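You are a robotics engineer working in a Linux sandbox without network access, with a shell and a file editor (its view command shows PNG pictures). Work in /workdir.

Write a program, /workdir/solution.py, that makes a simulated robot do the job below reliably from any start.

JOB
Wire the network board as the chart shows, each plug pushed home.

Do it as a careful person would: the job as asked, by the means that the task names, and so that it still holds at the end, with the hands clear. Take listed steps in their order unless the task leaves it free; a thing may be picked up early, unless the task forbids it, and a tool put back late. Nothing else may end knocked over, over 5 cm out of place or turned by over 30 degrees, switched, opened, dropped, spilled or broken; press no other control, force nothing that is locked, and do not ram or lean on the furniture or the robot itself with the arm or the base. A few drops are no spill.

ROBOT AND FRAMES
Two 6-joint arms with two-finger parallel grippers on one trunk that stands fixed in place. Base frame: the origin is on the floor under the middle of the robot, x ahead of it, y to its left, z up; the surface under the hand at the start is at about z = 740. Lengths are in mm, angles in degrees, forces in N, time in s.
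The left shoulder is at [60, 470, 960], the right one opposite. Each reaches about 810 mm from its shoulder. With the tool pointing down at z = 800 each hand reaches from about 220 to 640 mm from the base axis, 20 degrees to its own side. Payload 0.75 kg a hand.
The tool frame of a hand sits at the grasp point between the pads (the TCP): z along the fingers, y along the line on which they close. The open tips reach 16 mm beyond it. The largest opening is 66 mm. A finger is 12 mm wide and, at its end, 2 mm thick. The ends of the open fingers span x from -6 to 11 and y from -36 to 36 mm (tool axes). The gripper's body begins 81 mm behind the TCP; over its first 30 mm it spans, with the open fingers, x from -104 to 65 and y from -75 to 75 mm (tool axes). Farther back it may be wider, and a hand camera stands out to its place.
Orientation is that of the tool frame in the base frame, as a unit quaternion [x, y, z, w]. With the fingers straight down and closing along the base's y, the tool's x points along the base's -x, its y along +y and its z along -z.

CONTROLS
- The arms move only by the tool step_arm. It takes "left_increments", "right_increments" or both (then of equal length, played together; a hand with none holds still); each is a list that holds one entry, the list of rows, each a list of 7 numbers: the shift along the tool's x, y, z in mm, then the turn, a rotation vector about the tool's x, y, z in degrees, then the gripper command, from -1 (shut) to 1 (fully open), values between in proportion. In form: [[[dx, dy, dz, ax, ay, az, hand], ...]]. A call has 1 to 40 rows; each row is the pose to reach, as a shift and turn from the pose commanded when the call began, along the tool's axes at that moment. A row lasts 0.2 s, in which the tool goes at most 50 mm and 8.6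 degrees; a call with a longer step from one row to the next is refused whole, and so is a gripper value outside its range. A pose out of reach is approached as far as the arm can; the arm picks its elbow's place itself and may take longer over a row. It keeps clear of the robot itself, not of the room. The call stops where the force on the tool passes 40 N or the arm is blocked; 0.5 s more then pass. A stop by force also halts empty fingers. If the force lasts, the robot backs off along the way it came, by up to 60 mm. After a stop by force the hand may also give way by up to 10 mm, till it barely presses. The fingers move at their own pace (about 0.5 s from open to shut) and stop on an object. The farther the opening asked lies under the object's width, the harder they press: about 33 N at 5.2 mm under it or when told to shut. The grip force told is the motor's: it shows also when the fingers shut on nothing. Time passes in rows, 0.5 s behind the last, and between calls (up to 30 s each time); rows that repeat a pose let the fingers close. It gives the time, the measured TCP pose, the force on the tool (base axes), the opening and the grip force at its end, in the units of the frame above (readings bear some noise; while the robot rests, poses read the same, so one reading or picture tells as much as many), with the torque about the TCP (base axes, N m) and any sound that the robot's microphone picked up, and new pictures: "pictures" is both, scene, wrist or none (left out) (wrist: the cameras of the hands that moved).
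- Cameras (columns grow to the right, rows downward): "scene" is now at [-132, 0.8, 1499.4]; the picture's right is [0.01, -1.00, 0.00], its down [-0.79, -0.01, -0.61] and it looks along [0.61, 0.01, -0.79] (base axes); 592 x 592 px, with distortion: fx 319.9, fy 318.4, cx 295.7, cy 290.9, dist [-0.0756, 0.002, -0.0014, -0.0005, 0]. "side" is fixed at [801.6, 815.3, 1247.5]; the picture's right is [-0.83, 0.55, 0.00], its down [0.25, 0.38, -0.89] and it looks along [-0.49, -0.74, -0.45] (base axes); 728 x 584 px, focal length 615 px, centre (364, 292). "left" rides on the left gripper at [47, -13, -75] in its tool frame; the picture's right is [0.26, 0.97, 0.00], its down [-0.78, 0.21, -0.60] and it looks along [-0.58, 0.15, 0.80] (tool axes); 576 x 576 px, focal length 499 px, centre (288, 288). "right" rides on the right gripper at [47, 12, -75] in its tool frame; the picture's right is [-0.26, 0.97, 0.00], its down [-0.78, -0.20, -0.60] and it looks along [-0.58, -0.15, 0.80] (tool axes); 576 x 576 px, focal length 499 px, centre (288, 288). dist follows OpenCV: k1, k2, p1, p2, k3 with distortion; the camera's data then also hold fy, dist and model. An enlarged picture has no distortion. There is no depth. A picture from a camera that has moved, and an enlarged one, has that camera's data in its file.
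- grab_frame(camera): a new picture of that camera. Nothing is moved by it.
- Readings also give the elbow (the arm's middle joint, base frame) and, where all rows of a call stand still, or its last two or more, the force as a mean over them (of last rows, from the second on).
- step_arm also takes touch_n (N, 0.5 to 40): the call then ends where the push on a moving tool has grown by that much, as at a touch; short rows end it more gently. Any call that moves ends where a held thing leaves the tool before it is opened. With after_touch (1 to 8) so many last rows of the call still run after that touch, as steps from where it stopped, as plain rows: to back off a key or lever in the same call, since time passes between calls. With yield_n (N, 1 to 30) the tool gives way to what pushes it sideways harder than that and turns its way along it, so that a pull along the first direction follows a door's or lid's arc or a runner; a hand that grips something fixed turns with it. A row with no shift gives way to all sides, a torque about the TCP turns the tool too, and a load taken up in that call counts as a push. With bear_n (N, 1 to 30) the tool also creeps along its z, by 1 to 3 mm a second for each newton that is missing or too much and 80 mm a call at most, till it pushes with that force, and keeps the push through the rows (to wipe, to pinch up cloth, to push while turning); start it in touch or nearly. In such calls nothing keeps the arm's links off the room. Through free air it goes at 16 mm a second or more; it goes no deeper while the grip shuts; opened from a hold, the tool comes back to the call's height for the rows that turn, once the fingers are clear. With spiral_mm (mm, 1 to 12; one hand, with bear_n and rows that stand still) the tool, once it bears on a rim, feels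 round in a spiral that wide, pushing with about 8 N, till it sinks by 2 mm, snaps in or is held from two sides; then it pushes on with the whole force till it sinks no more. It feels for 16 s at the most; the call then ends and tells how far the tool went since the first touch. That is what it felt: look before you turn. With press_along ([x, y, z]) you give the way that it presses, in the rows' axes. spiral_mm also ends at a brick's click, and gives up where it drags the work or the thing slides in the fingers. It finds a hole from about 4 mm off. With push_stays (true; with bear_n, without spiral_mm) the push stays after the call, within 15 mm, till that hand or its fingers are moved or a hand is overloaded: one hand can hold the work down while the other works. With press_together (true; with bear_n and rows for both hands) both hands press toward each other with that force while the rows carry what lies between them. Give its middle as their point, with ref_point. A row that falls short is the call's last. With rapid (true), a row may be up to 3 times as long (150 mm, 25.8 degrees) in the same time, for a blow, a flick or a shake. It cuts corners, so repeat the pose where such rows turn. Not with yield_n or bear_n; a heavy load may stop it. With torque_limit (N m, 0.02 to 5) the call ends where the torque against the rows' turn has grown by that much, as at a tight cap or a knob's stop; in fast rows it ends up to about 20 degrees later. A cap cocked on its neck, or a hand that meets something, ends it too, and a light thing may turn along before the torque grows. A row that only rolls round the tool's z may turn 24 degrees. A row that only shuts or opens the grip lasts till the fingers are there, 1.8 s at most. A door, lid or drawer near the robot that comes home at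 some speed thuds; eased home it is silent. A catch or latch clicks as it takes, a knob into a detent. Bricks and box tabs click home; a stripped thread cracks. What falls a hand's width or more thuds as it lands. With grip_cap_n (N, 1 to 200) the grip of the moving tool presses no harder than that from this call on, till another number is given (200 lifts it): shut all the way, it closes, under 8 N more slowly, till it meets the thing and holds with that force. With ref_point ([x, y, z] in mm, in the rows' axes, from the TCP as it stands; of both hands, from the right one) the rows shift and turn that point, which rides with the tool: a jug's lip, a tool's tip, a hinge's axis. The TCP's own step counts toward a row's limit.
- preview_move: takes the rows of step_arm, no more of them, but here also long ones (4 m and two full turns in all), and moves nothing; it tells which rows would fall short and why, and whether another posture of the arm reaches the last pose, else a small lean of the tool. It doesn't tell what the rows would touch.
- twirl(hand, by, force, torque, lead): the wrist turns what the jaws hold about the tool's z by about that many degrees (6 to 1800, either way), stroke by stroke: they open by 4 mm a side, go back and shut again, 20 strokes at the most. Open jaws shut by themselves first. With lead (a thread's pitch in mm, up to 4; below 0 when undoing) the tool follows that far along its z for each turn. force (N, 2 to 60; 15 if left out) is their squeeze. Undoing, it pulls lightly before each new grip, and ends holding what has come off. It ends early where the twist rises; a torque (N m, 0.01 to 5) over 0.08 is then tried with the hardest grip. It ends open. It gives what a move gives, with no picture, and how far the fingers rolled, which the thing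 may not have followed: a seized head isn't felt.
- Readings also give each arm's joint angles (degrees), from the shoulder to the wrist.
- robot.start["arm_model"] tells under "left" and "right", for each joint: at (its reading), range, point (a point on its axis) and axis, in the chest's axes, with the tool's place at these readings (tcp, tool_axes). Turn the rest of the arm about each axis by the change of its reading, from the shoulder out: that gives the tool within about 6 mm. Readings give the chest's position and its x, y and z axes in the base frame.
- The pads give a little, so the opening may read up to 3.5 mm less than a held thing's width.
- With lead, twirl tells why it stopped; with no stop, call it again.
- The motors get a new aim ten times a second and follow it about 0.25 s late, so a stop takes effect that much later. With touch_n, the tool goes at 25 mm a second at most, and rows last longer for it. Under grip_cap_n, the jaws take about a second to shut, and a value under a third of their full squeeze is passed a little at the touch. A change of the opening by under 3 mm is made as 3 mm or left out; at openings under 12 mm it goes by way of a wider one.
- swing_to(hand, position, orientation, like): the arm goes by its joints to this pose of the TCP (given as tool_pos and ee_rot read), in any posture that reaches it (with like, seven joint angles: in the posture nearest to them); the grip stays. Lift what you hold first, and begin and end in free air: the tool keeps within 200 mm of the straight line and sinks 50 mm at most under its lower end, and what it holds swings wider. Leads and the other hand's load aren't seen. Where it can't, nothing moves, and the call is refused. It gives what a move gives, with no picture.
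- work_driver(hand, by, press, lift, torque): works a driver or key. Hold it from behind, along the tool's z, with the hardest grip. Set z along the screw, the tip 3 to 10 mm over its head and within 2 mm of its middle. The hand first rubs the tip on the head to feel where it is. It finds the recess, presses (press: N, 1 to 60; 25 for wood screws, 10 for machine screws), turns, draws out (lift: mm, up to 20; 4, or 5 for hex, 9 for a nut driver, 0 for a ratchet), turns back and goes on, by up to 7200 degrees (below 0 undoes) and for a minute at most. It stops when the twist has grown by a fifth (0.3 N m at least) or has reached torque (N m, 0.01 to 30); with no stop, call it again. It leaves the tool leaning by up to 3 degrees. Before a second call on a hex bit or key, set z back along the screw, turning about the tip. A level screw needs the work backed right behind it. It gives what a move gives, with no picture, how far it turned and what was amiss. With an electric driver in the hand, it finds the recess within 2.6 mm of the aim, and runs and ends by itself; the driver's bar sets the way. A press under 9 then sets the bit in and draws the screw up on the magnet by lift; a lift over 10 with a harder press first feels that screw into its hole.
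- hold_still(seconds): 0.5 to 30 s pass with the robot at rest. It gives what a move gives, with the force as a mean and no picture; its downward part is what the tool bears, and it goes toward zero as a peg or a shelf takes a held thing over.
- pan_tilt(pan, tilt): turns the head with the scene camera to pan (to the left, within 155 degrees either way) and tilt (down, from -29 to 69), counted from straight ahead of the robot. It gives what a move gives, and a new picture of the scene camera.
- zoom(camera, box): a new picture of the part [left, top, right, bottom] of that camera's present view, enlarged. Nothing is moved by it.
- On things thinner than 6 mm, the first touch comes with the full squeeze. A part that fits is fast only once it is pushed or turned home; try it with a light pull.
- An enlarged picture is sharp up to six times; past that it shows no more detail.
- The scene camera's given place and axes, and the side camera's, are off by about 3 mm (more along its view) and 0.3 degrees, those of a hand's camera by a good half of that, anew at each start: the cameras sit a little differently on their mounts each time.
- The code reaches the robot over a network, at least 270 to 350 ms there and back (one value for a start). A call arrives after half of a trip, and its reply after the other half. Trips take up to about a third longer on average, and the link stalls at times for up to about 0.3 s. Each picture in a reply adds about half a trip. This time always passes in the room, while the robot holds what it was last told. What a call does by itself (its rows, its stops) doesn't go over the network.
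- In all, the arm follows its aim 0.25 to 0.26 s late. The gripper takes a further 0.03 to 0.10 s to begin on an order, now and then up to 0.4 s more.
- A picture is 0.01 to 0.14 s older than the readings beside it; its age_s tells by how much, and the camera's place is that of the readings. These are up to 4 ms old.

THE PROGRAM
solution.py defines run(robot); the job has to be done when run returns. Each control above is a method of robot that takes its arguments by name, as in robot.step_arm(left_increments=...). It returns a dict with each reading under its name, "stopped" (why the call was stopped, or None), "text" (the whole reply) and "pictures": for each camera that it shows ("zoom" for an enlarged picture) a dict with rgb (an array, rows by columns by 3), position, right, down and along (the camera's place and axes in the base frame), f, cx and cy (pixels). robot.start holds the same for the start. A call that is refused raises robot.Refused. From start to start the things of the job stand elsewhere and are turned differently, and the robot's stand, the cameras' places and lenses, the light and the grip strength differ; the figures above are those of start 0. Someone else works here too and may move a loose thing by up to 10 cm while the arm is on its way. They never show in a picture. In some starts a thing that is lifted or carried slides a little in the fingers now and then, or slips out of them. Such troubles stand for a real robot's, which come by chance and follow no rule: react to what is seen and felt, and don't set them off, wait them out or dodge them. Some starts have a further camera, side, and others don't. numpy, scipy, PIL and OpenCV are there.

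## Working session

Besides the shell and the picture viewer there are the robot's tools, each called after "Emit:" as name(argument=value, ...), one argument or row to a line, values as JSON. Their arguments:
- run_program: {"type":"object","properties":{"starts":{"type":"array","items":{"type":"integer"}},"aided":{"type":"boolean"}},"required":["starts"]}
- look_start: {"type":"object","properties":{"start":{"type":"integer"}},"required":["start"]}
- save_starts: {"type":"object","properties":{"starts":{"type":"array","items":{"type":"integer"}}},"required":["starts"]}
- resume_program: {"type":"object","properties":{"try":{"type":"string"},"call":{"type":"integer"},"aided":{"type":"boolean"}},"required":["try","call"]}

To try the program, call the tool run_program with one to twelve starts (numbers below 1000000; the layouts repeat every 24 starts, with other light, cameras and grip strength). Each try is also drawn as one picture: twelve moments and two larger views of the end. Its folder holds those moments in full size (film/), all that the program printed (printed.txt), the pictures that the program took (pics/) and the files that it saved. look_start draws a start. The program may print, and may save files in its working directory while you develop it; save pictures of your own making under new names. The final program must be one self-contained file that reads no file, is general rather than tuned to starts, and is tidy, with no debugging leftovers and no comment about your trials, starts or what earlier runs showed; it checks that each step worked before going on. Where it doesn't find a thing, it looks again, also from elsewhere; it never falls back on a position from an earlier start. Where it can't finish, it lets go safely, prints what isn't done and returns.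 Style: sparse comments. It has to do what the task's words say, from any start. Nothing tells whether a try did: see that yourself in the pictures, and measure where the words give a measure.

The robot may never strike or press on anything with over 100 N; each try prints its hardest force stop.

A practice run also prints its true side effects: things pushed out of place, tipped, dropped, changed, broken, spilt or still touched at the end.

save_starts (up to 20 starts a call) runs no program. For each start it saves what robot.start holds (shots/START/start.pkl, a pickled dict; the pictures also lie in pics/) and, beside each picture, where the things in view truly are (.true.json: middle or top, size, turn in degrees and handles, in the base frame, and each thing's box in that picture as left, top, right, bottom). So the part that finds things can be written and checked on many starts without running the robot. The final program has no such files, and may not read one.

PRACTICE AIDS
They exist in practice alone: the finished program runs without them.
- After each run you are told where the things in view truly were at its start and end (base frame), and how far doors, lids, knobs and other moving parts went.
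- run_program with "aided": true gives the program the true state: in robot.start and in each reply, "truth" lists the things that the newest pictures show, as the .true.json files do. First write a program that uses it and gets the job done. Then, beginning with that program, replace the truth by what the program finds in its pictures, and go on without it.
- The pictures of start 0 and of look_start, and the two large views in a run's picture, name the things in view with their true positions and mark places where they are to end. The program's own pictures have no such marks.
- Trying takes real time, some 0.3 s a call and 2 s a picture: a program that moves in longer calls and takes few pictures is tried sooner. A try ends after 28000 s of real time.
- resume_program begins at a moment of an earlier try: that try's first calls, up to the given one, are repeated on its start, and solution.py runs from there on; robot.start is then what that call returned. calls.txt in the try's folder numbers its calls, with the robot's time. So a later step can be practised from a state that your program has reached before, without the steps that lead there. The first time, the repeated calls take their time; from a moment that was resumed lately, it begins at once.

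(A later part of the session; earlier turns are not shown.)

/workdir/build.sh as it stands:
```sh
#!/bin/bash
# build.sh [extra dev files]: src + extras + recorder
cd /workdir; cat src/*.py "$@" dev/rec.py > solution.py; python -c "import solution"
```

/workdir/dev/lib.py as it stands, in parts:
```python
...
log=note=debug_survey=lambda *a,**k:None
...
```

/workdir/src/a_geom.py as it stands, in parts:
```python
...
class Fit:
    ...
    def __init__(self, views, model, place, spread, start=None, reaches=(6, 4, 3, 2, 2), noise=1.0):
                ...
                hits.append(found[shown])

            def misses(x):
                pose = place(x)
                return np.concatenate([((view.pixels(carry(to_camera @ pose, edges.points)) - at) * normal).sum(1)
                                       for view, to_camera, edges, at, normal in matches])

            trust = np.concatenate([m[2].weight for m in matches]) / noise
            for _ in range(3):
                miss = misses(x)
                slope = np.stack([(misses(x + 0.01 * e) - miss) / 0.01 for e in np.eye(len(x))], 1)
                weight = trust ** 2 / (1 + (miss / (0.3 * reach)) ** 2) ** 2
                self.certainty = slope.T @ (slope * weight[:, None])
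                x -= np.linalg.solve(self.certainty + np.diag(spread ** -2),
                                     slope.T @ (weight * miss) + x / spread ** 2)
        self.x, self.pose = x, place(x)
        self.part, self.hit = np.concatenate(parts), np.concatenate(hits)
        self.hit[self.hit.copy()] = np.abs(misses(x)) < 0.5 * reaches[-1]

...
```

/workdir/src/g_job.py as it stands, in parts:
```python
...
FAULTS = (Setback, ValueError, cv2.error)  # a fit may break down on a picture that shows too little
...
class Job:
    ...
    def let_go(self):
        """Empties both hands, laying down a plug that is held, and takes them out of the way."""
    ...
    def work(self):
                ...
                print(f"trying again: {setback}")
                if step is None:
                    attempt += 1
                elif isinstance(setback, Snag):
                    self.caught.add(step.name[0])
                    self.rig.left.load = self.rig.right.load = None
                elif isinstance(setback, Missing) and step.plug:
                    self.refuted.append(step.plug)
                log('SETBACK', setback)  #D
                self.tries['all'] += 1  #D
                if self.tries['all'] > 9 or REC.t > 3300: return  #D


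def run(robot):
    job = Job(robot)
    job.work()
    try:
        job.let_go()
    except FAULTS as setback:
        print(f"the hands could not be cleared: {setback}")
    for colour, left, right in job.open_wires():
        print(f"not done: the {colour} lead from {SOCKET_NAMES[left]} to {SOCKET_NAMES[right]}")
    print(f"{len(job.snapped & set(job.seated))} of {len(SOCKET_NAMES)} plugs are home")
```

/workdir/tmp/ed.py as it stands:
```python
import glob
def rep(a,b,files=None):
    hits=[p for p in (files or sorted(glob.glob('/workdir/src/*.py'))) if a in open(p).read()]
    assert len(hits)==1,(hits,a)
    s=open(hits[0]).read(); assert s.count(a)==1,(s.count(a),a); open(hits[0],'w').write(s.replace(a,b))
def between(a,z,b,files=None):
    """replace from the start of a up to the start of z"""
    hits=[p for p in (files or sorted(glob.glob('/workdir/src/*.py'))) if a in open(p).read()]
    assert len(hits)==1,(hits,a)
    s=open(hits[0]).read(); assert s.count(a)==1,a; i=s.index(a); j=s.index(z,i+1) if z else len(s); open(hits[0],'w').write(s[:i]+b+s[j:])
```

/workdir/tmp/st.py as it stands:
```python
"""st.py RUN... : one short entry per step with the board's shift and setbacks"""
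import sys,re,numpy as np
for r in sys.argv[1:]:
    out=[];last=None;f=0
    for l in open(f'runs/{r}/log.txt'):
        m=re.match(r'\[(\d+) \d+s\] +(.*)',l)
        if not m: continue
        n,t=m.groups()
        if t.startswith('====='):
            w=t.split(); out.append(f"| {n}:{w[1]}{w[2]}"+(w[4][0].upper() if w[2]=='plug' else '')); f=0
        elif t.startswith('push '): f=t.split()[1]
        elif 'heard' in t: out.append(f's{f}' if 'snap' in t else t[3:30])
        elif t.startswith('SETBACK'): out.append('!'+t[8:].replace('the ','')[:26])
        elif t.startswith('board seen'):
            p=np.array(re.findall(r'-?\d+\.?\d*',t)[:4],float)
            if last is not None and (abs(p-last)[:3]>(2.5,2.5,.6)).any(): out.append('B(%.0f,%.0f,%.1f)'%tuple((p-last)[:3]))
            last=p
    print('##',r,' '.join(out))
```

```bash
cd /workdir; cat > tmp/p27.py <<'E'
from ed import *
rep('''    try:
        job.let_go()
    except FAULTS as setback:
        print(f"the hands could not be cleared: {setback}")
''','''    for _ in range(3):
        try:
            job.let_go()
            break
        except FAULTS as setback:
            print(f"the hands are not clear yet: {setback}")
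''')
rep('''                log('SETBACK', setback)  #D
''','''                log('SETBACK', setback, '' if isinstance(setback, Setback) else traceback.format_exc())  #D
''')
rep("> 9 or REC.t > 3300","> 14 or REC.t > 4200")
E
PYTHONPATH=tmp python tmp/p27.py; ./build.sh; python tmp/rp.py -v 034_start235 | head -12 | cut -c1-150; rm -rf tmp/src035; cp -r src tmp/src035
```

```text
235 17  c-8 t20 323,-146 363,-145 | c-1 t20 249,-157 289,-162 | c-1 t20 407,-172 446,-182 
235 63  c-7 t30 323,-145 364,-146 | c0 t30 289,-162 249,-157 | c15 t30 457,-493 408,-177 
235 113  c-8 t40 363,-145 323,-144 | c1 t40 249,-157 289,-162 | c19 t40 #10 457,-494 
235 213  c-7 t50 324,-145 363,-145 | c0 t50 250,-157 290,-162 | c21 t50 #10 459,-495 
235 259  c0 t60 250,-157 290,-162 | c-7 t60 324,-145 362,-150 | c20 t60 #10 459,-495 
235 320  c-7 t70 323,-145 362,-147 | c0 t70 249,-156 289,-161 | c20 t70 #10 458,-494 
235 412  c-7 t70 322,-145 363,-145 | c1 t70 249,-157 289,-163 | c21 t70 #10 458,-496 
235 457  c-8 t70 322,-145 363,-145 | c0 t70 289,-162 249,-157 | c21 t70 #10 458,-496 
235 553 DIFF c1 t70 250,-157 290,-161 | c7 t20 324,-145 360,-165 | c21 t70 #10 458,-495 
      was bla c2 250,-157,85 290,-161,85 | bla c19 #10 360,-165,85 | bla c48 324,-145,90 458,-495,-35
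235 649 DIFF c1 t70 250,-157 290,-161 | c0 t30 324,-146 360,-166 | c21 t70 #10 457,-495 
      was bla c2 250,-157,85 290,-161,85 | bla c14 324,-146,90 457,-495,-35 | bla c12 #10 360,-166,85
Traceback (most recent call last):
  File "/workdir/tmp/rp.py", line 37, in <module>
    for R in sys.argv[1+v:]: replay(R,verbose=v)
                             ~~~~~~^^^^^^^^^^^^^
  File "/workdir/tmp/rp.py", line 26, in replay
    if verbose or diff: print(R[-3:],n,'DIFF' if diff else '',' | '.join('c%d t%d %s'%(l[0].cost,l[0].trust,f(l)) for l in leads),('\n      was '+old[old.index('bla'):]) if diff else '',flush=True)
                        ~~~~~^^^^^^^^^^^^^^^^^^^^^^^^^^^^^^^^^^^^^^^^^^^^^^^^^^^^^^^^^^^^^^^^^^^^^^^^^^^^^^^^^^^^^^^^^^^^^^^^^^^^^^^^^^^^^^^^^^^^^^^^^^^^^^^^^^^^^^^^^^^^^^^^^^^^^^^^^^^^^^^^^^^^^^^^
BrokenPipeError: [Errno 32] Broken pipe
Exception ignored on flushing sys.stdout:
BrokenPipeError: [Errno 32] Broken pipe
```

Emit:
run_program(
  starts=[240,241,243,244,247,250,251,252,255,257,258,262],
)

```text
start 240: the program ran to its end; ended at 2356 s after 1129 calls; force stops 0; side effects: none; picture: runs/035_start240/film.png
truly, at the start (base frame, mm): network board middle [573.0, 51.0, 815.0], turned -91.0 degrees; blue network lead middle [466.0, 281.0, 751.0]; network plug middle [435.0, 409.0, 747.0], turned 36.0 degrees; network plug middle [475.0, 414.0, 747.0], turned 30.0 degrees; yellow network lead middle [318.0, 265.0, 753.0]; network plug middle [348.0, 394.0, 747.0], turned 10.0 degrees; network plug middle [386.0, 380.0, 747.0], turned 1.0 degrees; green network lead middle [291.0, 258.0, 746.0]; network plug middle [242.0, 380.0, 748.0], turned 46.0 degrees; network plug middle [281.0, 391.0, 747.0], turned 49.0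 degrees; black power lead middle [337.0, -278.0, 743.0]; power plug middle [323.0, -148.0, 745.0], turned 0.0 degrees; power plug middle [363.0, -148.0, 745.0], turned 0.0 degrees; black power lead middle [227.0, -236.0, 742.0]; power plug middle [229.0, -105.0, 745.0], turned -7.0 degrees; power plug middle [269.0, -110.0, 745.0], turned -7.0 degrees
truly, at the end (base frame, mm): network board middle [573.0, 51.0, 815.0], turned -91.0 degrees; blue network lead middle [384.0, 235.0, 755.0]; network plug middle [496.0, 301.0, 774.0], turned -88.0 degrees; network plug middle [495.0, 229.0, 774.0], turned 88.0 degrees; yellow network lead middle [457.0, -7.0, 758.0]; network plug middle [492.0, -120.0, 774.0], turned 91.0 degrees; network plug middle [495.0, 146.0, 774.0], turned 92.0 degrees; green network lead middle [474.0, -92.0, 774.0]; network plug middle [494.0, 104.0, 774.0], turned 92.0 degrees; network plug middle [491.0, -236.0, 774.0], turned -92.0 degrees; black power lead middle [370.0, 87.0, 754.0]; power plug middle [493.0, 188.0, 774.0], turned -87.0 degrees; power plug middle [491.0, -8.0, 774.0], turned -87.0 degrees; black power lead middle [389.0, 190.0, 759.0]; power plug middle [495.0, 345.0, 774.0], turned -89.0 degrees; power plug middle [491.0, 34.0, 774.0], turned -94.0 degrees
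12 of 12 plugs are home

start 241: the program ran to its end; ended at 2559 s after 1268 calls; force stops 0; side effects: none; picture: runs/035_start241/film.png
truly, at the start (base frame, mm): network board middle [591.0, 61.0, 815.0], turned -91.0 degrees; blue network lead middle [404.0, 162.0, 745.0]; network plug middle [411.0, 292.0, 748.0], turned -99.0 degrees; network plug middle [435.0, 291.0, 747.0], turned 13.0 degrees; yellow network lead middle [372.0, 247.0, 749.0]; network plug middle [344.0, 377.0, 747.0], turned 34.0 degrees; network plug middle [383.0, 381.0, 747.0], turned -17.0 degrees; green network lead middle [330.0, 207.0, 754.0]; network plug middle [244.0, 309.0, 748.0], turned 117.0 degrees; network plug middle [278.0, 329.0, 747.0], turned 47.0 degrees; black power lead middle [337.0, -278.0, 743.0]; power plug middle [323.0, -148.0, 745.0], turned 0.0 degrees; power plug middle [363.0, -148.0, 745.0], turned 0.0 degrees; black power lead middle [258.0, -232.0, 743.0]; power plug middle [234.0, -104.0, 745.0], turned 4.0 degrees; power plug middle [274.0, -101.0, 745.0], turned 5.0 degrees
truly, at the end (base frame, mm): network board middle [592.0, 61.0, 815.0], turned -91.0 degrees; blue network lead middle [466.0, 201.0, 765.0]; network plug middle [517.0, 312.0, 774.0], turned -89.0 degrees; network plug middle [516.0, 239.0, 774.0], turned 91.0 degrees; yellow network lead middle [463.0, 27.0, 766.0]; network plug middle [513.0, 159.0, 774.0], turned 86.0 degrees; network plug middle [508.0, -108.0, 774.0], turned -94.0 degrees; green network lead middle [450.0, -42.0, 764.0]; network plug middle [513.0, 117.0, 774.0], turned 87.0 degrees; network plug middle [506.0, -226.0, 774.0], turned 88.0 degrees; black power lead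 middle [390.0, 101.0, 754.0]; power plug middle [514.0, 199.0, 774.0], turned -89.0 degrees; power plug middle [509.0, 3.0, 774.0], turned -87.0 degrees; black power lead middle [421.0, 180.0, 759.0]; power plug middle [517.0, 355.0, 774.0], turned -89.0 degrees; power plug middle [510.0, 45.0, 774.0], turned 95.0 degrees
trying again: the lead has caught on something
12 of 12 plugs are home

start 243: the program ran to its end; ended at 2421 s after 1158 calls; force stops 0; side effects: none; picture: runs/035_start243/film.png
truly, at the start (base frame, mm): network board middle [576.0, 62.0, 815.0], turned -87.0 degrees; blue network lead middle [429.0, 270.0, 751.0]; network plug middle [417.0, 402.0, 747.0], turned 28.0 degrees; network plug middle [457.0, 401.0, 747.0], turned 23.0 degrees; yellow network lead middle [311.0, 151.0, 746.0]; network plug middle [326.0, 283.0, 747.0], turned -42.0 degrees; network plug middle [364.0, 274.0, 747.0], turned 4.0 degrees; green network lead middle [261.0, 199.0, 749.0]; network plug middle [243.0, 330.0, 748.0], turned 31.0 degrees; network plug middle [283.0, 331.0, 747.0], turned 24.0 degrees; black power lead middle [345.0, -278.0, 744.0]; power plug middle [324.0, -148.0, 745.0], turned 1.0 degrees; power plug middle [364.0, -148.0, 745.0], turned 1.0 degrees; black power lead middle [318.0, -334.0, 743.0]; power plug middle [249.0, -223.0, 745.0], turned 25.0 degrees; power plug middle [286.0, -206.0, 745.0], turned 25.0 degrees
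truly, at the end (base frame, mm): network board middle [576.0, 62.0, 815.0], turned -87.0 degrees; blue network lead middle [366.0, 245.0, 755.0]; network plug middle [484.0, 308.0, 774.0], turned -85.0 degrees; network plug middle [488.0, 236.0, 774.0], turned 92.0 degrees; yellow network lead middle [432.0, -4.0, 756.0]; network plug middle [504.0, -114.0, 774.0], turned 94.0 degrees; network plug middle [492.0, 153.0, 774.0], turned 95.0 degrees; green network lead middle [451.0, -66.0, 760.0]; network plug middle [494.0, 111.0, 774.0], turned 95.0 degrees; network plug middle [511.0, -229.0, 774.0], turned 91.0 degrees; black power lead middle [378.0, 112.0, 753.0]; power plug middle [488.0, 194.0, 774.0], turned -85.0 degrees; power plug middle [498.0, -1.0, 774.0], turned 80.0 degrees; black power lead middle [429.0, 172.0, 770.0]; power plug middle [481.0, 351.0, 774.0], turned -86.0 degrees; power plug middle [496.0, 41.0, 774.0], turned -90.0 degrees
trying again: the socket is not seen
trying again: stopped in row 5 (right hand): the held thing left the tool; the commanded pose is now the measured one
trying again: the cable offers no free place to grip
12 of 12 plugs are home

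start 244: the program ran to its end; ended at 2260 s after 1105 calls; force stops 0; side effects: none; picture: runs/035_start244/film.png
truly, at the start (base frame, mm): network board middle [584.0, -21.0, 815.0], turned -92.0 degrees; blue network lead middle [412.0, 175.0, 745.0]; network plug middle [392.0, 306.0, 747.0], turned -13.0 degrees; network plug middle [432.0, 306.0, 747.0], turned 22.0 degrees; yellow network lead middle [364.0, 257.0, 753.0]; network plug middle [333.0, 386.0, 747.0], turned 38.0 degrees; network plug middle [372.0, 391.0, 747.0], turned 17.0 degrees; green network lead middle [289.0, 228.0, 751.0]; network plug middle [246.0, 353.0, 748.0], turned 41.0 degrees; network plug middle [285.0, 361.0, 747.0], turned 33.0 degrees; black power lead middle [347.0, -276.0, 743.0]; power plug middle [324.0, -148.0, 745.0], turned 4.0 degrees; power plug middle [364.0, -145.0, 745.0], turned 4.0 degrees; black power lead middle [263.0, -236.0, 743.0]; power plug middle [245.0, -107.0, 745.0], turned 2.0 degrees; power plug middle [285.0, -106.0, 745.0], turned 2.0 degrees
truly, at the end (base frame, mm): network board middle [584.0, -21.0, 815.0], turned -92.0 degrees; blue network lead middle [386.0, 180.0, 755.0]; network plug middle [513.0, 231.0, 774.0], turned -91.0 degrees; network plug middle [511.0, 158.0, 774.0], turned 88.0 degrees; yellow network lead middle [392.0, -59.0, 758.0]; network plug middle [499.0, -190.0, 774.0], turned 87.0 degrees; network plug middle [508.0, 76.0, 774.0], turned 90.0 degrees; green network lead middle [441.0, -149.0, 758.0]; network plug middle [507.0, 34.0, 774.0], turned 90.0 degrees; network plug middle [494.0, -308.0, 774.0], turned 89.0 degrees; black power lead middle [382.0, 17.0, 756.0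]; power plug middle [508.0, 117.0, 774.0], turned -90.0 degrees; power plug middle [501.0, -78.0, 774.0], turned -91.0 degrees; black power lead middle [405.0, 118.0, 763.0]; power plug middle [514.0, 274.0, 774.0], turned -91.0 degrees; power plug middle [502.0, -36.0, 774.0], turned -94.0 degrees
12 of 12 plugs are home

start 247: the program ran to its end; ended at 2628 s after 1260 calls; force stops 0; side effects: none; picture: runs/035_start247/film.png
truly, at the start (base frame, mm): network board middle [580.0, -76.0, 815.0], turned -89.0 degrees; blue network lead middle [400.0, 241.0, 745.0]; network plug middle [404.0, 374.0, 747.0], turned -15.0 degrees; network plug middle [443.0, 367.0, 747.0], turned 9.0 degrees; yellow network lead middle [393.0, 120.0, 750.0]; network plug middle [331.0, 237.0, 748.0], turned 50.0 degrees; network plug middle [367.0, 251.0, 748.0], turned 21.0 degrees; green network lead middle [232.0, 184.0, 751.0]; network plug middle [252.0, 315.0, 747.0], turned 14.0 degrees; network plug middle [290.0, 304.0, 747.0], turned 7.0 degrees; black power lead middle [337.0, -328.0, 743.0]; power plug middle [323.0, -198.0, 745.0], turned 0.0 degrees; power plug middle [363.0, -198.0, 745.0], turned 0.0 degrees; black power lead middle [270.0, -224.0, 743.0]; power plug middle [233.0, -99.0, 745.0], turned 10.0 degrees; power plug middle [273.0, -92.0, 745.0], turned 10.0 degrees
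truly, at the end (base frame, mm): network board middle [561.0, -61.0, 815.0], turned -89.0 degrees; blue network lead middle [352.0, 144.0, 760.0]; network plug middle [479.0, 188.0, 774.0], turned -88.0 degrees; network plug middle [480.0, 115.0, 774.0], turned 91.0 degrees; yellow network lead middle [427.0, -132.0, 766.0]; network plug middle [484.0, -234.0, 774.0], turned 89.0 degrees; network plug middle [480.0, 32.0, 774.0], turned 93.0 degrees; green network lead middle [418.0, -169.0, 763.0]; network plug middle [480.0, -10.0, 774.0], turned -87.0 degrees; network plug middle [485.0, -350.0, 774.0], turned 88.0 degrees; black power lead middle [358.0, -16.0, 756.0]; power plug middle [478.0, 74.0, 774.0], turned 84.0 degrees; power plug middle [481.0, -122.0, 774.0], turned 81.0 degrees; black power lead middle [375.0, 73.0, 763.0]; power plug middle [477.0, 231.0, 774.0], turned -89.0 degrees; power plug middle [480.0, -80.0, 774.0], turned -91.0 degrees
trying again: the lead has caught on something
trying again: the lead has caught on something
trying again: the fingers missed the cable
12 of 12 plugs are home

start 250: the program ran to its end; ended at 2497 s after 1243 calls; force stops 0; side effects: none; picture: runs/035_start250/film.png
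truly, at the start (base frame, mm): network board middle [573.0, 53.0, 815.0], turned -95.0 degrees; blue network lead middle [448.0, 267.0, 751.0]; network plug middle [400.0, 389.0, 747.0], turned 44.0 degrees; network plug middle [438.0, 400.0, 747.0], turned 39.0 degrees; yellow network lead middle [349.0, 192.0, 750.0]; network plug middle [330.0, 324.0, 747.0], turned 28.0 degrees; network plug middle [370.0, 323.0, 747.0], turned 21.0 degrees; green network lead middle [247.0, 271.0, 751.0]; network plug middle [267.0, 402.0, 748.0], turned 14.0 degrees; network plug middle [305.0, 391.0, 747.0], turned 7.0 degrees; black power lead middle [333.0, -303.0, 744.0]; power plug middle [324.0, -173.0, 745.0], turned 0.0 degrees; power plug middle [363.0, -174.0, 745.0], turned -1.0 degrees; black power lead middle [337.0, -288.0, 743.0]; power plug middle [249.0, -192.0, 745.0], turned 37.0 degrees; power plug middle [281.0, -168.0, 745.0], turned 36.0 degrees
truly, at the end (base frame, mm): network board middle [573.0, 53.0, 815.0], turned -95.0 degrees; blue network lead middle [385.0, 273.0, 764.0]; network plug middle [513.0, 309.0, 774.0], turned -94.0 degrees; network plug middle [507.0, 236.0, 774.0], turned 85.0 degrees; yellow network lead middle [455.0, 7.0, 778.0]; network plug middle [481.0, -112.0, 774.0], turned -95.0 degrees; network plug middle [501.0, 154.0, 774.0], turned 88.0 degrees; green network lead middle [429.0, -66.0, 759.0]; network plug middle [498.0, 112.0, 774.0], turned 88.0 degrees; network plug middle [471.0, -229.0, 774.0], turned 87.0 degrees; black power lead middle [374.0, 97.0, 755.0]; power plug middle [503.0, 195.0, 774.0], turned -93.0 degrees; power plug middle [488.0, 0.0, 774.0], turned -91.0 degrees; black power lead middle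 [425.0, 195.0, 771.0]; power plug middle [515.0, 352.0, 774.0], turned 85.0 degrees; power plug middle [491.0, 42.0, 774.0], turned 84.0 degrees
12 of 12 plugs are home

start 251: the program ran to its end; ended at 2370 s after 1165 calls; force stops 0; side effects: none; picture: runs/035_start251/film.png
truly, at the start (base frame, mm): network board middle [575.0, -58.0, 815.0], turned -89.0 degrees; blue network lead middle [418.0, 209.0, 744.0]; network plug middle [452.0, 337.0, 747.0], turned -47.0 degrees; network plug middle [489.0, 322.0, 747.0], turned -3.0 degrees; yellow network lead middle [376.0, 212.0, 750.0]; network plug middle [349.0, 342.0, 747.0], turned 36.0 degrees; network plug middle [389.0, 345.0, 747.0], turned 10.0 degrees; green network lead middle [257.0, 209.0, 751.0]; network plug middle [246.0, 341.0, 747.0], turned 27.0 degrees; network plug middle [286.0, 339.0, 747.0], turned 20.0 degrees; black power lead middle [339.0, -327.0, 743.0]; power plug middle [324.0, -196.0, 745.0], turned 0.0 degrees; power plug middle [364.0, -196.0, 745.0], turned 0.0 degrees; black power lead middle [334.0, -344.0, 744.0]; power plug middle [251.0, -244.0, 745.0], turned 33.0 degrees; power plug middle [285.0, -222.0, 745.0], turned 33.0 degrees
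truly, at the end (base frame, mm): network board middle [575.0, -58.0, 815.0], turned -89.0 degrees; blue network lead middle [362.0, 141.0, 768.0]; network plug middle [492.0, 118.0, 774.0], turned 91.0 degrees; network plug middle [490.0, 190.0, 774.0], turned 93.0 degrees; yellow network lead middle [384.0, -109.0, 764.0]; network plug middle [498.0, -231.0, 774.0], turned 89.0 degrees; network plug middle [494.0, 35.0, 774.0], turned 93.0 degrees; green network lead middle [420.0, -180.0, 767.0]; network plug middle [494.0, -7.0, 774.0], turned 93.0 degrees; network plug middle [501.0, -348.0, 774.0], turned 89.0 degrees; black power lead middle [372.0, -18.0, 755.0]; power plug middle [491.0, 76.0, 774.0], turned -87.0 degrees; power plug middle [494.0, -120.0, 774.0], turned 93.0 degrees; black power lead middle [389.0, 67.0, 777.0]; power plug middle [488.0, 233.0, 774.0], turned -88.0 degrees; power plug middle [494.0, -77.0, 774.0], turned -90.0 degrees
trying again: the lead has caught on something
trying again: the fingers missed the cable
12 of 12 plugs are home

start 252: the program ran to its end; ended at 2476 s after 1131 calls; force stops 0; side effects: none; picture: runs/035_start252/film.png
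truly, at the start (base frame, mm): network board middle [522.0, -47.0, 815.0], turned -95.0 degrees; blue network lead middle [414.0, 222.0, 751.0]; network plug middle [395.0, 353.0, 747.0], turned 31.0 degrees; network plug middle [435.0, 354.0, 747.0], turned 27.0 degrees; yellow network lead middle [322.0, 222.0, 746.0]; network plug middle [286.0, 349.0, 747.0], turned 39.0 degrees; network plug middle [326.0, 355.0, 747.0], turned 25.0 degrees; green network lead middle [287.0, 166.0, 751.0]; network plug middle [206.0, 272.0, 748.0], turned 109.0 degrees; network plug middle [242.0, 290.0, 747.0], turned 40.0 degrees; black power lead middle [283.0, -328.0, 744.0]; power plug middle [267.0, -199.0, 745.0], turned 6.0 degrees; power plug middle [314.0, -198.0, 745.0], turned 1.0 degrees; black power lead middle [283.0, -242.0, 743.0]; power plug middle [197.0, -142.0, 745.0], turned 33.0 degrees; power plug middle [231.0, -120.0, 745.0], turned 34.0 degrees
truly, at the end (base frame, mm): network board middle [522.0, -47.0, 815.0], turned -95.0 degrees; blue network lead middle [359.0, 154.0, 756.0]; network plug middle [465.0, 209.0, 774.0], turned -93.0 degrees; network plug middle [458.0, 137.0, 774.0], turned 84.0 degrees; yellow network lead middle [326.0, -65.0, 761.0]; network plug middle [428.0, -210.0, 774.0], turned 83.0 degrees; network plug middle [450.0, 54.0, 774.0], turned 88.0 degrees; green network lead middle [358.0, -153.0, 770.0]; network plug middle [447.0, 12.0, 774.0], turned 87.0 degrees; network plug middle [417.0, -327.0, 774.0], turned 83.0 degrees; black power lead middle [376.0, -47.0, 773.0]; power plug middle [453.0, 96.0, 774.0], turned -90.0 degrees; power plug middle [436.0, -99.0, 773.0], turned -89.0 degrees; black power lead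 middle [390.0, -202.0, 776.0]; power plug middle [344.0, -211.0, 749.0], turned -15.0 degrees; power plug middle [439.0, -57.0, 775.0], turned -124.0 degrees
trying again: a pose was out of reach
trying again: the plug does not lie as it was seen
trying again: the fingers do not hold the plug's body
trying again: the plug does not lie as it was seen
trying again: the cable offers no free place to grip
trying again: the lead has caught on something
trying again: the cable offers no free place to grip
trying again: the cable offers no free place to grip
trying again: the cable offers no free place to grip
trying again: the cable offers no free place to grip
trying again: the cable offers no free place to grip
trying again: the cable offers no free place to grip
trying again: the cable offers no free place to grip
trying again: the cable offers no free place to grip
trying again: the cable offers no free place to grip
not done: the black lead from battery 5 V to drive 5 V
not done: the black lead from modem 9 V to battery 9 V
10 of 12 plugs are home

start 255: the program ran to its end; ended at 2368 s after 1169 calls; force stops 0; side effects: none; picture: runs/035_start255/film.png
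truly, at the start (base frame, mm): network board middle [584.0, -40.0, 815.0], turned -92.0 degrees; blue network lead middle [388.0, 254.0, 745.0]; network plug middle [412.0, 384.0, 747.0], turned -44.0 degrees; network plug middle [450.0, 372.0, 747.0], turned 2.0 degrees; yellow network lead middle [342.0, 271.0, 746.0]; network plug middle [327.0, 403.0, 747.0], turned -25.0 degrees; network plug middle [367.0, 402.0, 747.0], turned 4.0 degrees; green network lead middle [297.0, 246.0, 750.0]; network plug middle [245.0, 368.0, 747.0], turned 44.0 degrees; network plug middle [283.0, 379.0, 747.0], turned 36.0 degrees; black power lead middle [335.0, -276.0, 743.0]; power plug middle [324.0, -146.0, 745.0], turned -2.0 degrees; power plug middle [364.0, -147.0, 745.0], turned -1.0 degrees; black power lead middle [243.0, -360.0, 743.0]; power plug middle [264.0, -231.0, 745.0], turned -15.0 degrees; power plug middle [302.0, -242.0, 745.0], turned -15.0 degrees
truly, at the end (base frame, mm): network board middle [584.0, -40.0, 815.0], turned -92.0 degrees; blue network lead middle [434.0, 171.0, 754.0]; network plug middle [514.0, 212.0, 774.0], turned 90.0 degrees; network plug middle [511.0, 139.0, 774.0], turned 90.0 degrees; yellow network lead middle [438.0, -20.0, 763.0]; network plug middle [497.0, -208.0, 774.0], turned -95.0 degrees; network plug middle [508.0, 58.0, 774.0], turned 89.0 degrees; green network lead middle [444.0, -157.0, 770.0]; network plug middle [507.0, 16.0, 774.0], turned 90.0 degrees; network plug middle [493.0, -325.0, 774.0], turned -94.0 degrees; black power lead middle [382.0, 1.0, 755.0]; power plug middle [508.0, 99.0, 774.0], turned -91.0 degrees; power plug middle [501.0, -97.0, 774.0], turned -92.0 degrees; black power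 lead middle [405.0, 101.0, 758.0]; power plug middle [514.0, 256.0, 774.0], turned -92.0 degrees; power plug middle [502.0, -55.0, 774.0], turned -93.0 degrees
12 of 12 plugs are home

start 257: the program ran to its end; ended at 2226 s after 1079 calls; force stops 0; side effects: none; picture: runs/035_start257/film.png
truly, at the start (base frame, mm): network board middle [584.0, -6.0, 815.0], turned -94.0 degrees; blue network lead middle [432.0, 281.0, 751.0]; network plug middle [447.0, 412.0, 747.0], turned 16.0 degrees; network plug middle [486.0, 403.0, 747.0], turned 11.0 degrees; yellow network lead middle [335.0, 272.0, 747.0]; network plug middle [340.0, 404.0, 748.0], turned 20.0 degrees; network plug middle [379.0, 397.0, 747.0], turned 8.0 degrees; green network lead middle [290.0, 270.0, 755.0]; network plug middle [258.0, 398.0, 747.0], turned 37.0 degrees; network plug middle [298.0, 403.0, 747.0], turned 15.0 degrees; black power lead middle [346.0, -278.0, 744.0]; power plug middle [324.0, -148.0, 745.0], turned 1.0 degrees; power plug middle [364.0, -148.0, 745.0], turned 1.0 degrees; black power lead middle [267.0, -237.0, 743.0]; power plug middle [253.0, -107.0, 745.0], turned 0.0 degrees; power plug middle [293.0, -107.0, 745.0], turned 0.0 degrees
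truly, at the end (base frame, mm): network board middle [584.0, -6.0, 815.0], turned -94.0 degrees; blue network lead middle [392.0, 217.0, 760.0]; network plug middle [520.0, 248.0, 774.0], turned -92.0 degrees; network plug middle [516.0, 175.0, 774.0], turned 86.0 degrees; yellow network lead middle [389.0, -29.0, 759.0]; network plug middle [494.0, -173.0, 774.0], turned 86.0 degrees; network plug middle [511.0, 93.0, 774.0], turned 89.0 degrees; green network lead middle [435.0, -116.0, 762.0]; network plug middle [508.0, 51.0, 774.0], turned 89.0 degrees; network plug middle [486.0, -289.0, 774.0], turned 84.0 degrees; black power lead middle [384.0, 38.0, 755.0]; power plug middle [512.0, 134.0, 774.0], turned -91.0 degrees; power plug middle [500.0, -61.0, 774.0], turned -86.0 degrees; black power lead middle [408.0, 140.0, 761.0]; power plug middle [522.0, 291.0, 774.0], turned -93.0 degrees; power plug middle [502.0, -19.0, 774.0], turned -89.0 degrees
12 of 12 plugs are home

start 258: the program ran to its end; ended at 2895 s after 1378 calls; force stops 0; side effects: none; picture: runs/035_start258/film.png
truly, at the start (base frame, mm): network board middle [587.0, 27.0, 815.0], turned -90.0 degrees; blue network lead middle [400.0, 294.0, 745.0]; network plug middle [435.0, 422.0, 747.0], turned -41.0 degrees; network plug middle [472.0, 405.0, 747.0], turned 1.0 degrees; yellow network lead middle [336.0, 247.0, 747.0]; network plug middle [329.0, 379.0, 748.0], turned 25.0 degrees; network plug middle [370.0, 376.0, 747.0], turned 13.0 degrees; green network lead middle [292.0, 242.0, 754.0]; network plug middle [250.0, 368.0, 747.0], turned 42.0 degrees; network plug middle [289.0, 375.0, 747.0], turned 22.0 degrees; black power lead middle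 [340.0, -278.0, 743.0]; power plug middle [324.0, -148.0, 745.0], turned 1.0 degrees; power plug middle [364.0, -148.0, 745.0], turned 1.0 degrees; black power lead middle [285.0, -252.0, 743.0]; power plug middle [249.0, -127.0, 745.0], turned 11.0 degrees; power plug middle [289.0, -119.0, 745.0], turned 12.0 degrees
truly, at the end (base frame, mm): network board middle [587.0, 27.0, 815.0], turned -90.0 degrees; blue network lead middle [438.0, 195.0, 754.0]; network plug middle [506.0, 277.0, 774.0], turned 90.0 degrees; network plug middle [507.0, 204.0, 774.0], turned 89.0 degrees; yellow network lead middle [464.0, 3.0, 759.0]; network plug middle [509.0, -145.0, 774.0], turned -91.0 degrees; network plug middle [508.0, 121.0, 774.0], turned 93.0 degrees; green network lead middle [466.0, -90.0, 769.0]; network plug middle [508.0, 79.0, 774.0], turned -87.0 degrees; network plug middle [510.0, -262.0, 774.0], turned 89.0 degrees; black power lead middle [389.0, 40.0, 757.0]; power plug middle [505.0, 163.0, 774.0], turned -89.0 degrees; power plug middle [506.0, -33.0, 775.0], turned -130.0 degrees; black power lead middle [417.0, 153.0, 758.0]; power plug middle [505.0, 320.0, 774.0], turned -89.0 degrees; power plug middle [506.0, 9.0, 774.0], turned -93.0 degrees
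trying again: a pose was out of reach
trying again: a pose was out of reach
trying again: the lead has caught on something
12 of 12 plugs are home

start 262: the program ran to its end; ended at 2185 s after 1080 calls; force stops 0; side effects: none; picture: runs/035_start262/film.png
truly, at the start (base frame, mm): network board middle [631.0, 67.0, 815.0], turned -92.0 degrees; blue network lead middle [462.0, 277.0, 744.0]; network plug middle [478.0, 409.0, 747.0], turned 10.0 degrees; network plug middle [517.0, 399.0, 747.0], turned 5.0 degrees; yellow network lead middle [379.0, 281.0, 749.0]; network plug middle [389.0, 414.0, 747.0], turned -19.0 degrees; network plug middle [428.0, 405.0, 747.0], turned 9.0 degrees; green network lead middle [371.0, 245.0, 756.0]; network plug middle [305.0, 359.0, 747.0], turned 50.0 degrees; network plug middle [342.0, 375.0, 748.0], turned 78.0 degrees; black power lead middle [387.0, -278.0, 743.0]; power plug middle [373.0, -148.0, 745.0], turned 0.0 degrees; power plug middle [413.0, -148.0, 745.0], turned 0.0 degrees; black power lead middle [358.0, -137.0, 743.0]; power plug middle [304.0, -18.0, 745.0], turned 19.0 degrees; power plug middle [342.0, -5.0, 745.0], turned 19.0 degrees
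truly, at the end (base frame, mm): network board middle [631.0, 67.0, 815.0], turned -92.0 degrees; blue network lead middle [437.0, 269.0, 754.0]; network plug middle [562.0, 320.0, 774.0], turned -91.0 degrees; network plug middle [559.0, 248.0, 774.0], turned 87.0 degrees; yellow network lead middle [441.0, 24.0, 756.0]; network plug middle [544.0, -102.0, 774.0], turned 89.0 degrees; network plug middle [555.0, 165.0, 774.0], turned 90.0 degrees; green network lead middle [481.0, -56.0, 764.0]; network plug middle [553.0, 123.0, 774.0], turned 90.0 degrees; network plug middle [540.0, -218.0, 774.0], turned 88.0 degrees; black power lead middle [429.0, 106.0, 755.0]; power plug middle [554.0, 206.0, 774.0], turned -90.0 degrees; power plug middle [547.0, 11.0, 774.0], turned 77.0 degrees; black power lead middle [451.0, 209.0, 763.0]; power plug middle [562.0, 363.0, 774.0], turned -92.0 degrees; power plug middle [549.0, 53.0, 774.0], turned -93.0 degrees
12 of 12 plugs are home
```

```bash
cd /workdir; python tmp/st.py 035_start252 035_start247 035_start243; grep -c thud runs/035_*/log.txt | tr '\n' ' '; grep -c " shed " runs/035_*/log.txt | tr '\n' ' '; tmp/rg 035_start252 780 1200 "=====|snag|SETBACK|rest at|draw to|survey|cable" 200
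```

```text
## 035_start252 | 17:10tow | 57:10plugR s12 | 106:5look | 119:5plugL s14 | 226:4plugL s8 | 320:9tow | 366:9plugR s14 | 425:11tow | 465:11plugR s14 | 523:2plugL s12 | 617:1plugL s14 | 671:7plugR s12 | 723:3tow | 776:3plugL s12 | 828:6plugR s8 B(0,3,0.0) | 882:0look | 895:0pull !a pose was out of reach  | 904:0drag | 950:0tow !plug does not lie as it wa | 961:0look | 974:0look | 986:0tow !fingers do not hold plug's | 1018:0tow !plug does not lie as it wa | 1029:0drag !cable offers no free place | 1034:0look | 1047:0pull !lead has caught on somethi | 1091:0drag !cable offers no free place | 1096:0drag !cable offers no free place | 1101:0drag !cable offers no free place | 1106:0drag !cable offers no free place | 1111:0drag !cable offers no free place | 1116:0drag !cable offers no free place | 1121:0drag !cable offers no free place | 1126:0drag !cable offers no free place | 1131:0drag !cable offers no free place
## 035_start247 | 17:10tow | 55:10plugR s14 | 103:5tow | 154:5tow | 205:5plugR s14 | 268:11drag !lead has caught on somethi B(-7,10,-0.8) | 317:11drag !lead has caught on somethi B(-12,5,0.6) | 364:11plugR s12 | 456:4plugL s12 | 552:9tow | 598:9plugR s12 | 655:2plugL s12 | 750:1plugL s12 | 843:3plugR s8 | 907:3look | 920:7drag !fingers missed cable  | 933:3look | 945:7drag | 983:7plugR s14 | 1037:6plugR s12 B(-0,3,0.1) | 1093:0look | 1106:0tow | 1155:0plugL s8 B(0,-3,-0.1) | 1204:8plugR s12 B(0,4,-0.0)
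## 035_start243 | 17:10tow | 54:10plugR s12 | 105:4plugL s12 | 197:5plugL s14 | 298:11tow | 345:11plugR !socket is not seen  | 408:11pull !stopped in row 5 (right ha | 421:11drag !cable offers no free place | 426:11plugR s14 B(0,-4,0.0) | 522:9plugR s12 | 615:2plugL s12 | 710:1plugL s14 B(0,4,-0.0) | 758:7plugR s12 | 816:3tow | 866:3plugL s12 | 915:6plugL s8 B(0,-4,0.1) | 975:0tow | 1030:0plugL s12 B(-1,5,0.3) | 1084:8plugR s12
runs/035_start240/log.txt:0 runs/035_start241/log.txt:0 runs/035_start243/log.txt:0 runs/035_start244/log.txt:0 runs/035_start247/log.txt:0 runs/035_start250/log.txt:0 runs/035_start251/log.txt:0 runs/035_start252/log.txt:0 runs/035_start255/log.txt:0 runs/035_start257/log.txt:0 runs/035_start258/log.txt:0 runs/035_start262/log.txt:0 runs/035_start240/log.txt:0 runs/035_start241/log.txt:0 runs/035_start243/log.txt:0 runs/035_start244/log.txt:0 runs/035_start247/log.txt:0 runs/035_start250/log.txt:0 runs/035_start251/log.txt:0 runs/035_start252/log.txt:0 runs/035_start255/log.txt:0 runs/035_start257/log.txt:0 runs/035_start258/log.txt:0 runs/035_start262/log.txt:0 [828] survey [1, 2, 3, 4, 5, 7, 9, 10, 11] [] bla c16 #10 440,-494,-30 | bla c30 239,-21,115
[828] ===== 6 plug in right 212.45 0 [234 -10 115.] [6, 0, 'right', 30, 8]
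[882] survey [1, 2, 3, 4, 5, 6, 7, 9, 10, 11] [] bla c16 #10 441,-494,-30 | bla c23 #6
[882] ===== 0 look -5 0 None None
[895] survey [1, 2, 3, 4, 5, 6, 7, 9, 10, 11] [] bla c20 #10 441,-494,-30 | bla c27 #6 184,-118,115
[895] ===== 0 pull 0.93 0 [179 -107 115.] ['right', 30, 24, 'left']
[895] rest at [260 195 747 95 0 0.]
[897] SETBACK a pose was out of reach 
[904] survey [1, 2, 3, 4, 5, 6, 7, 9, 10, 11] [] bla c17 #10 441,-494,-30 | bla c25 #6
[904] ===== 0 drag -2 0 None ['left']
[904] draw to [341.1 -310.5 750 138.4 0 0 ] 105 360
[905] cable seen 0.36 -3
[910] cable 1.6
[950] survey [1, 2, 3, 4, 5, 6, 7, 9, 10, 11] [] bla c17 #10 441,-495,-30 | bla c66 #6 324,-115,-175
[950] ===== 0 tow -2.75 0 [312 -116 -175.] ['right', 30, 0, 0, 'left']
[950] rest at [260 180 747 95 0 0.]
[953] SETBACK the plug does not lie as it was seen 
[961] survey [1, 2, 3, 4, 5, 6, 7, 9, 10, 11] [] bla c17 #10 441,-495,-30 | bla c30 #6
[961] ===== 0 look -5 0 None None
[974] survey [1, 2, 3, 4, 5, 6, 7, 9, 10, 11] [] bla c23 #10 441,-495,-30 | bla c30 #6
[974] ===== 0 look -5 1 None None
[986] survey [1, 2, 3, 4, 5, 6, 7, 9, 10, 11] [] bla c26 #10 441,-496,-30 | bla c66 #6 327,-121,-170
[986] ===== 0 tow -1.76 1 [316 -123 -170.] ['right', 30, 0, 0, 'left']
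[986] rest at [260 180 747 95 0 0.]
[995] SETBACK the fingers do not hold the plug's body 
[1018] survey [1, 2, 3, 4, 5, 6, 7, 9, 10, 11] [] bla c17 #10 441,-494,-30 | bla c58 #6 322,-115,-175
[1018] ===== 0 tow -7.46 2 [310 -116 -175.] ['right', 30, 0, 0, 'left']
[1018] rest at [260 180 747 95 0 0.]
[1021] SETBACK the plug does not lie as it was seen 
[1029] survey [1, 2, 3, 4, 5, 6, 7, 9, 10, 11] [] bla c17 #10 441,-495,-30 | bla c30 #6
[1029] ===== 0 drag -2 1 None ['left']
[1029] SETBACK the cable offers no free place to grip 
[1034] survey [1, 2, 3, 4, 5, 6, 7, 9, 10, 11] [] bla c18 #10 441,-494,-30 | bla c30 #6
[1034] ===== 0 look -5 2 None None
[1047] survey [1, 2, 3, 4, 5, 6, 7, 9, 10, 11] [] bla c26 #10 439,-493,-30 | bla c66 #6 323,-113,-175
[1047] ===== 0 pull -0.75 1 [311 -114 -175.] ['right', 20, 0, 'left']
[1047] rest at [260 165 747 95 0 0.]
[1057] cable 2.0
[1061] snag [-12.25 14.26 5.92] [-3.3 -7.3 -1.9] [357.69 -75.28 820.71]
[1062] SETBACK the lead has caught on something 
[1091] survey [1, 2, 3, 4, 5, 6, 7, 9, 10, 11] [] bla c17 #10 441,-495,-30 | bla c30 #6
[1091] ===== 0 drag -2 2 None ['left']
[1091] SETBACK the cable offers no free place to grip 
[1096] survey [1, 2, 3, 4, 5, 6, 7, 9, 10, 11] [] bla c17 #10 441,-495,-30 | bla c30 #6
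[1096] ===== 0 drag -2 3 None ['left']
[1096] SETBACK the cable offers no free place to grip 
[1101] survey [1, 2, 3, 4, 5, 6, 7, 9, 10, 11] [] bla c17 #10 441,-495,-30 | bla c30 #6
[1101] ===== 0 drag -2 4 None ['left']
[1101] SETBACK the cable offers no free place to grip 
[1106] survey [1, 2, 3, 4, 5, 6, 7, 9, 10, 11] [] bla c17 #10 441,-495,-30 | bla c30 #6
[1106] ===== 0 drag -2 5 None ['left']
[1106] SETBACK the cable offers no free place to grip 
[1111] survey [1, 2, 3, 4, 5, 6, 7, 9, 10, 11] [] bla c17 #10 441,-495,-30 | bla c30 #6
[1111] ===== 0 drag -2 6 None ['left']
[1111] SETBACK the cable offers no free place to grip 
[1116] survey [1, 2, 3, 4, 5, 6, 7, 9, 10, 11] [] bla c17 #10 441,-495,-30 | bla c30 #6
[1116] ===== 0 drag -2 7 None ['left']
[1116] SETBACK the cable offers no free place to grip 
[1121] survey [1, 2, 3, 4, 5, 6, 7, 9, 10, 11] [] bla c17 #10 441,-495,-30 | bla c30 #6
[1121] ===== 0 drag -2 8 None ['left']
[1121] SETBACK the cable offers no free place to grip 
[1126] survey [1, 2, 3, 4, 5, 6, 7, 9, 10, 11] [] bla c17 #10 441,-495,-30 | bla c30 #6
[1126] ===== 0 drag -2 9 None ['left']
[1126] SETBACK the cable offers no free place to grip 
[1131] survey [1, 2, 3, 4, 5, 6, 7, 9, 10, 11] [] bla c17 #10 441,-495,-30 | bla c30 #6
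[1131] ===== 0 drag -2 10 None ['left']
[1131] SETBACK the cable offers no free place to grip 
```

```bash
cd /workdir; ls runs/035_start252/sv* | tr '\n' ' '; python - <<'E'
import cv2,numpy as np,glob
fs=sorted(glob.glob('runs/035_start252/sv*.jpg')); fs=[fs[0]]+[f for f in fs if int(f[-8:-4])>690][:11]
ims=[]
for f in fs:
    i=cv2.resize(cv2.imread(f)[110:450, 440:1040],None,fx=.92,fy=.92); cv2.putText(i,f[-8:-4],(4,16),0,.6,(0,0,255),2); ims.append(i)
cv2.imwrite('tmp/m.png',np.vstack([np.hstack(ims[k:k+3]) for k in range(0,12,3)]))
E
```

```text
runs/035_start252/sv0017.jpg runs/035_start252/sv0057.jpg runs/035_start252/sv0106.jpg runs/035_start252/sv0119.jpg runs/035_start252/sv0226.jpg runs/035_start252/sv0320.jpg runs/035_start252/sv0366.jpg runs/035_start252/sv0425.jpg runs/035_start252/sv0465.jpg runs/035_start252/sv0523.jpg runs/035_start252/sv0617.jpg runs/035_start252/sv0671.jpg runs/035_start252/sv0723.jpg runs/035_start252/sv0776.jpg runs/035_start252/sv0828.jpg runs/035_start252/sv0882.jpg runs/035_start252/sv0895.jpg runs/035_start252/sv0904.jpg runs/035_start252/sv0950.jpg runs/035_start252/sv0961.jpg runs/035_start252/sv0974.jpg runs/035_start252/sv0986.jpg runs/035_start252/sv1018.jpg runs/035_start252/sv1029.jpg runs/035_start252/sv1034.jpg runs/035_start252/sv1047.jpg runs/035_start252/sv1091.jpg runs/035_start252/sv1096.jpg runs/035_start252/sv1101.jpg runs/035_start252/sv1106.jpg runs/035_start252/sv1111.jpg runs/035_start252/sv1116.jpg runs/035_start252/sv1121.jpg runs/035_start252/sv1126.jpg runs/035_start252/sv1131.jpg 
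```

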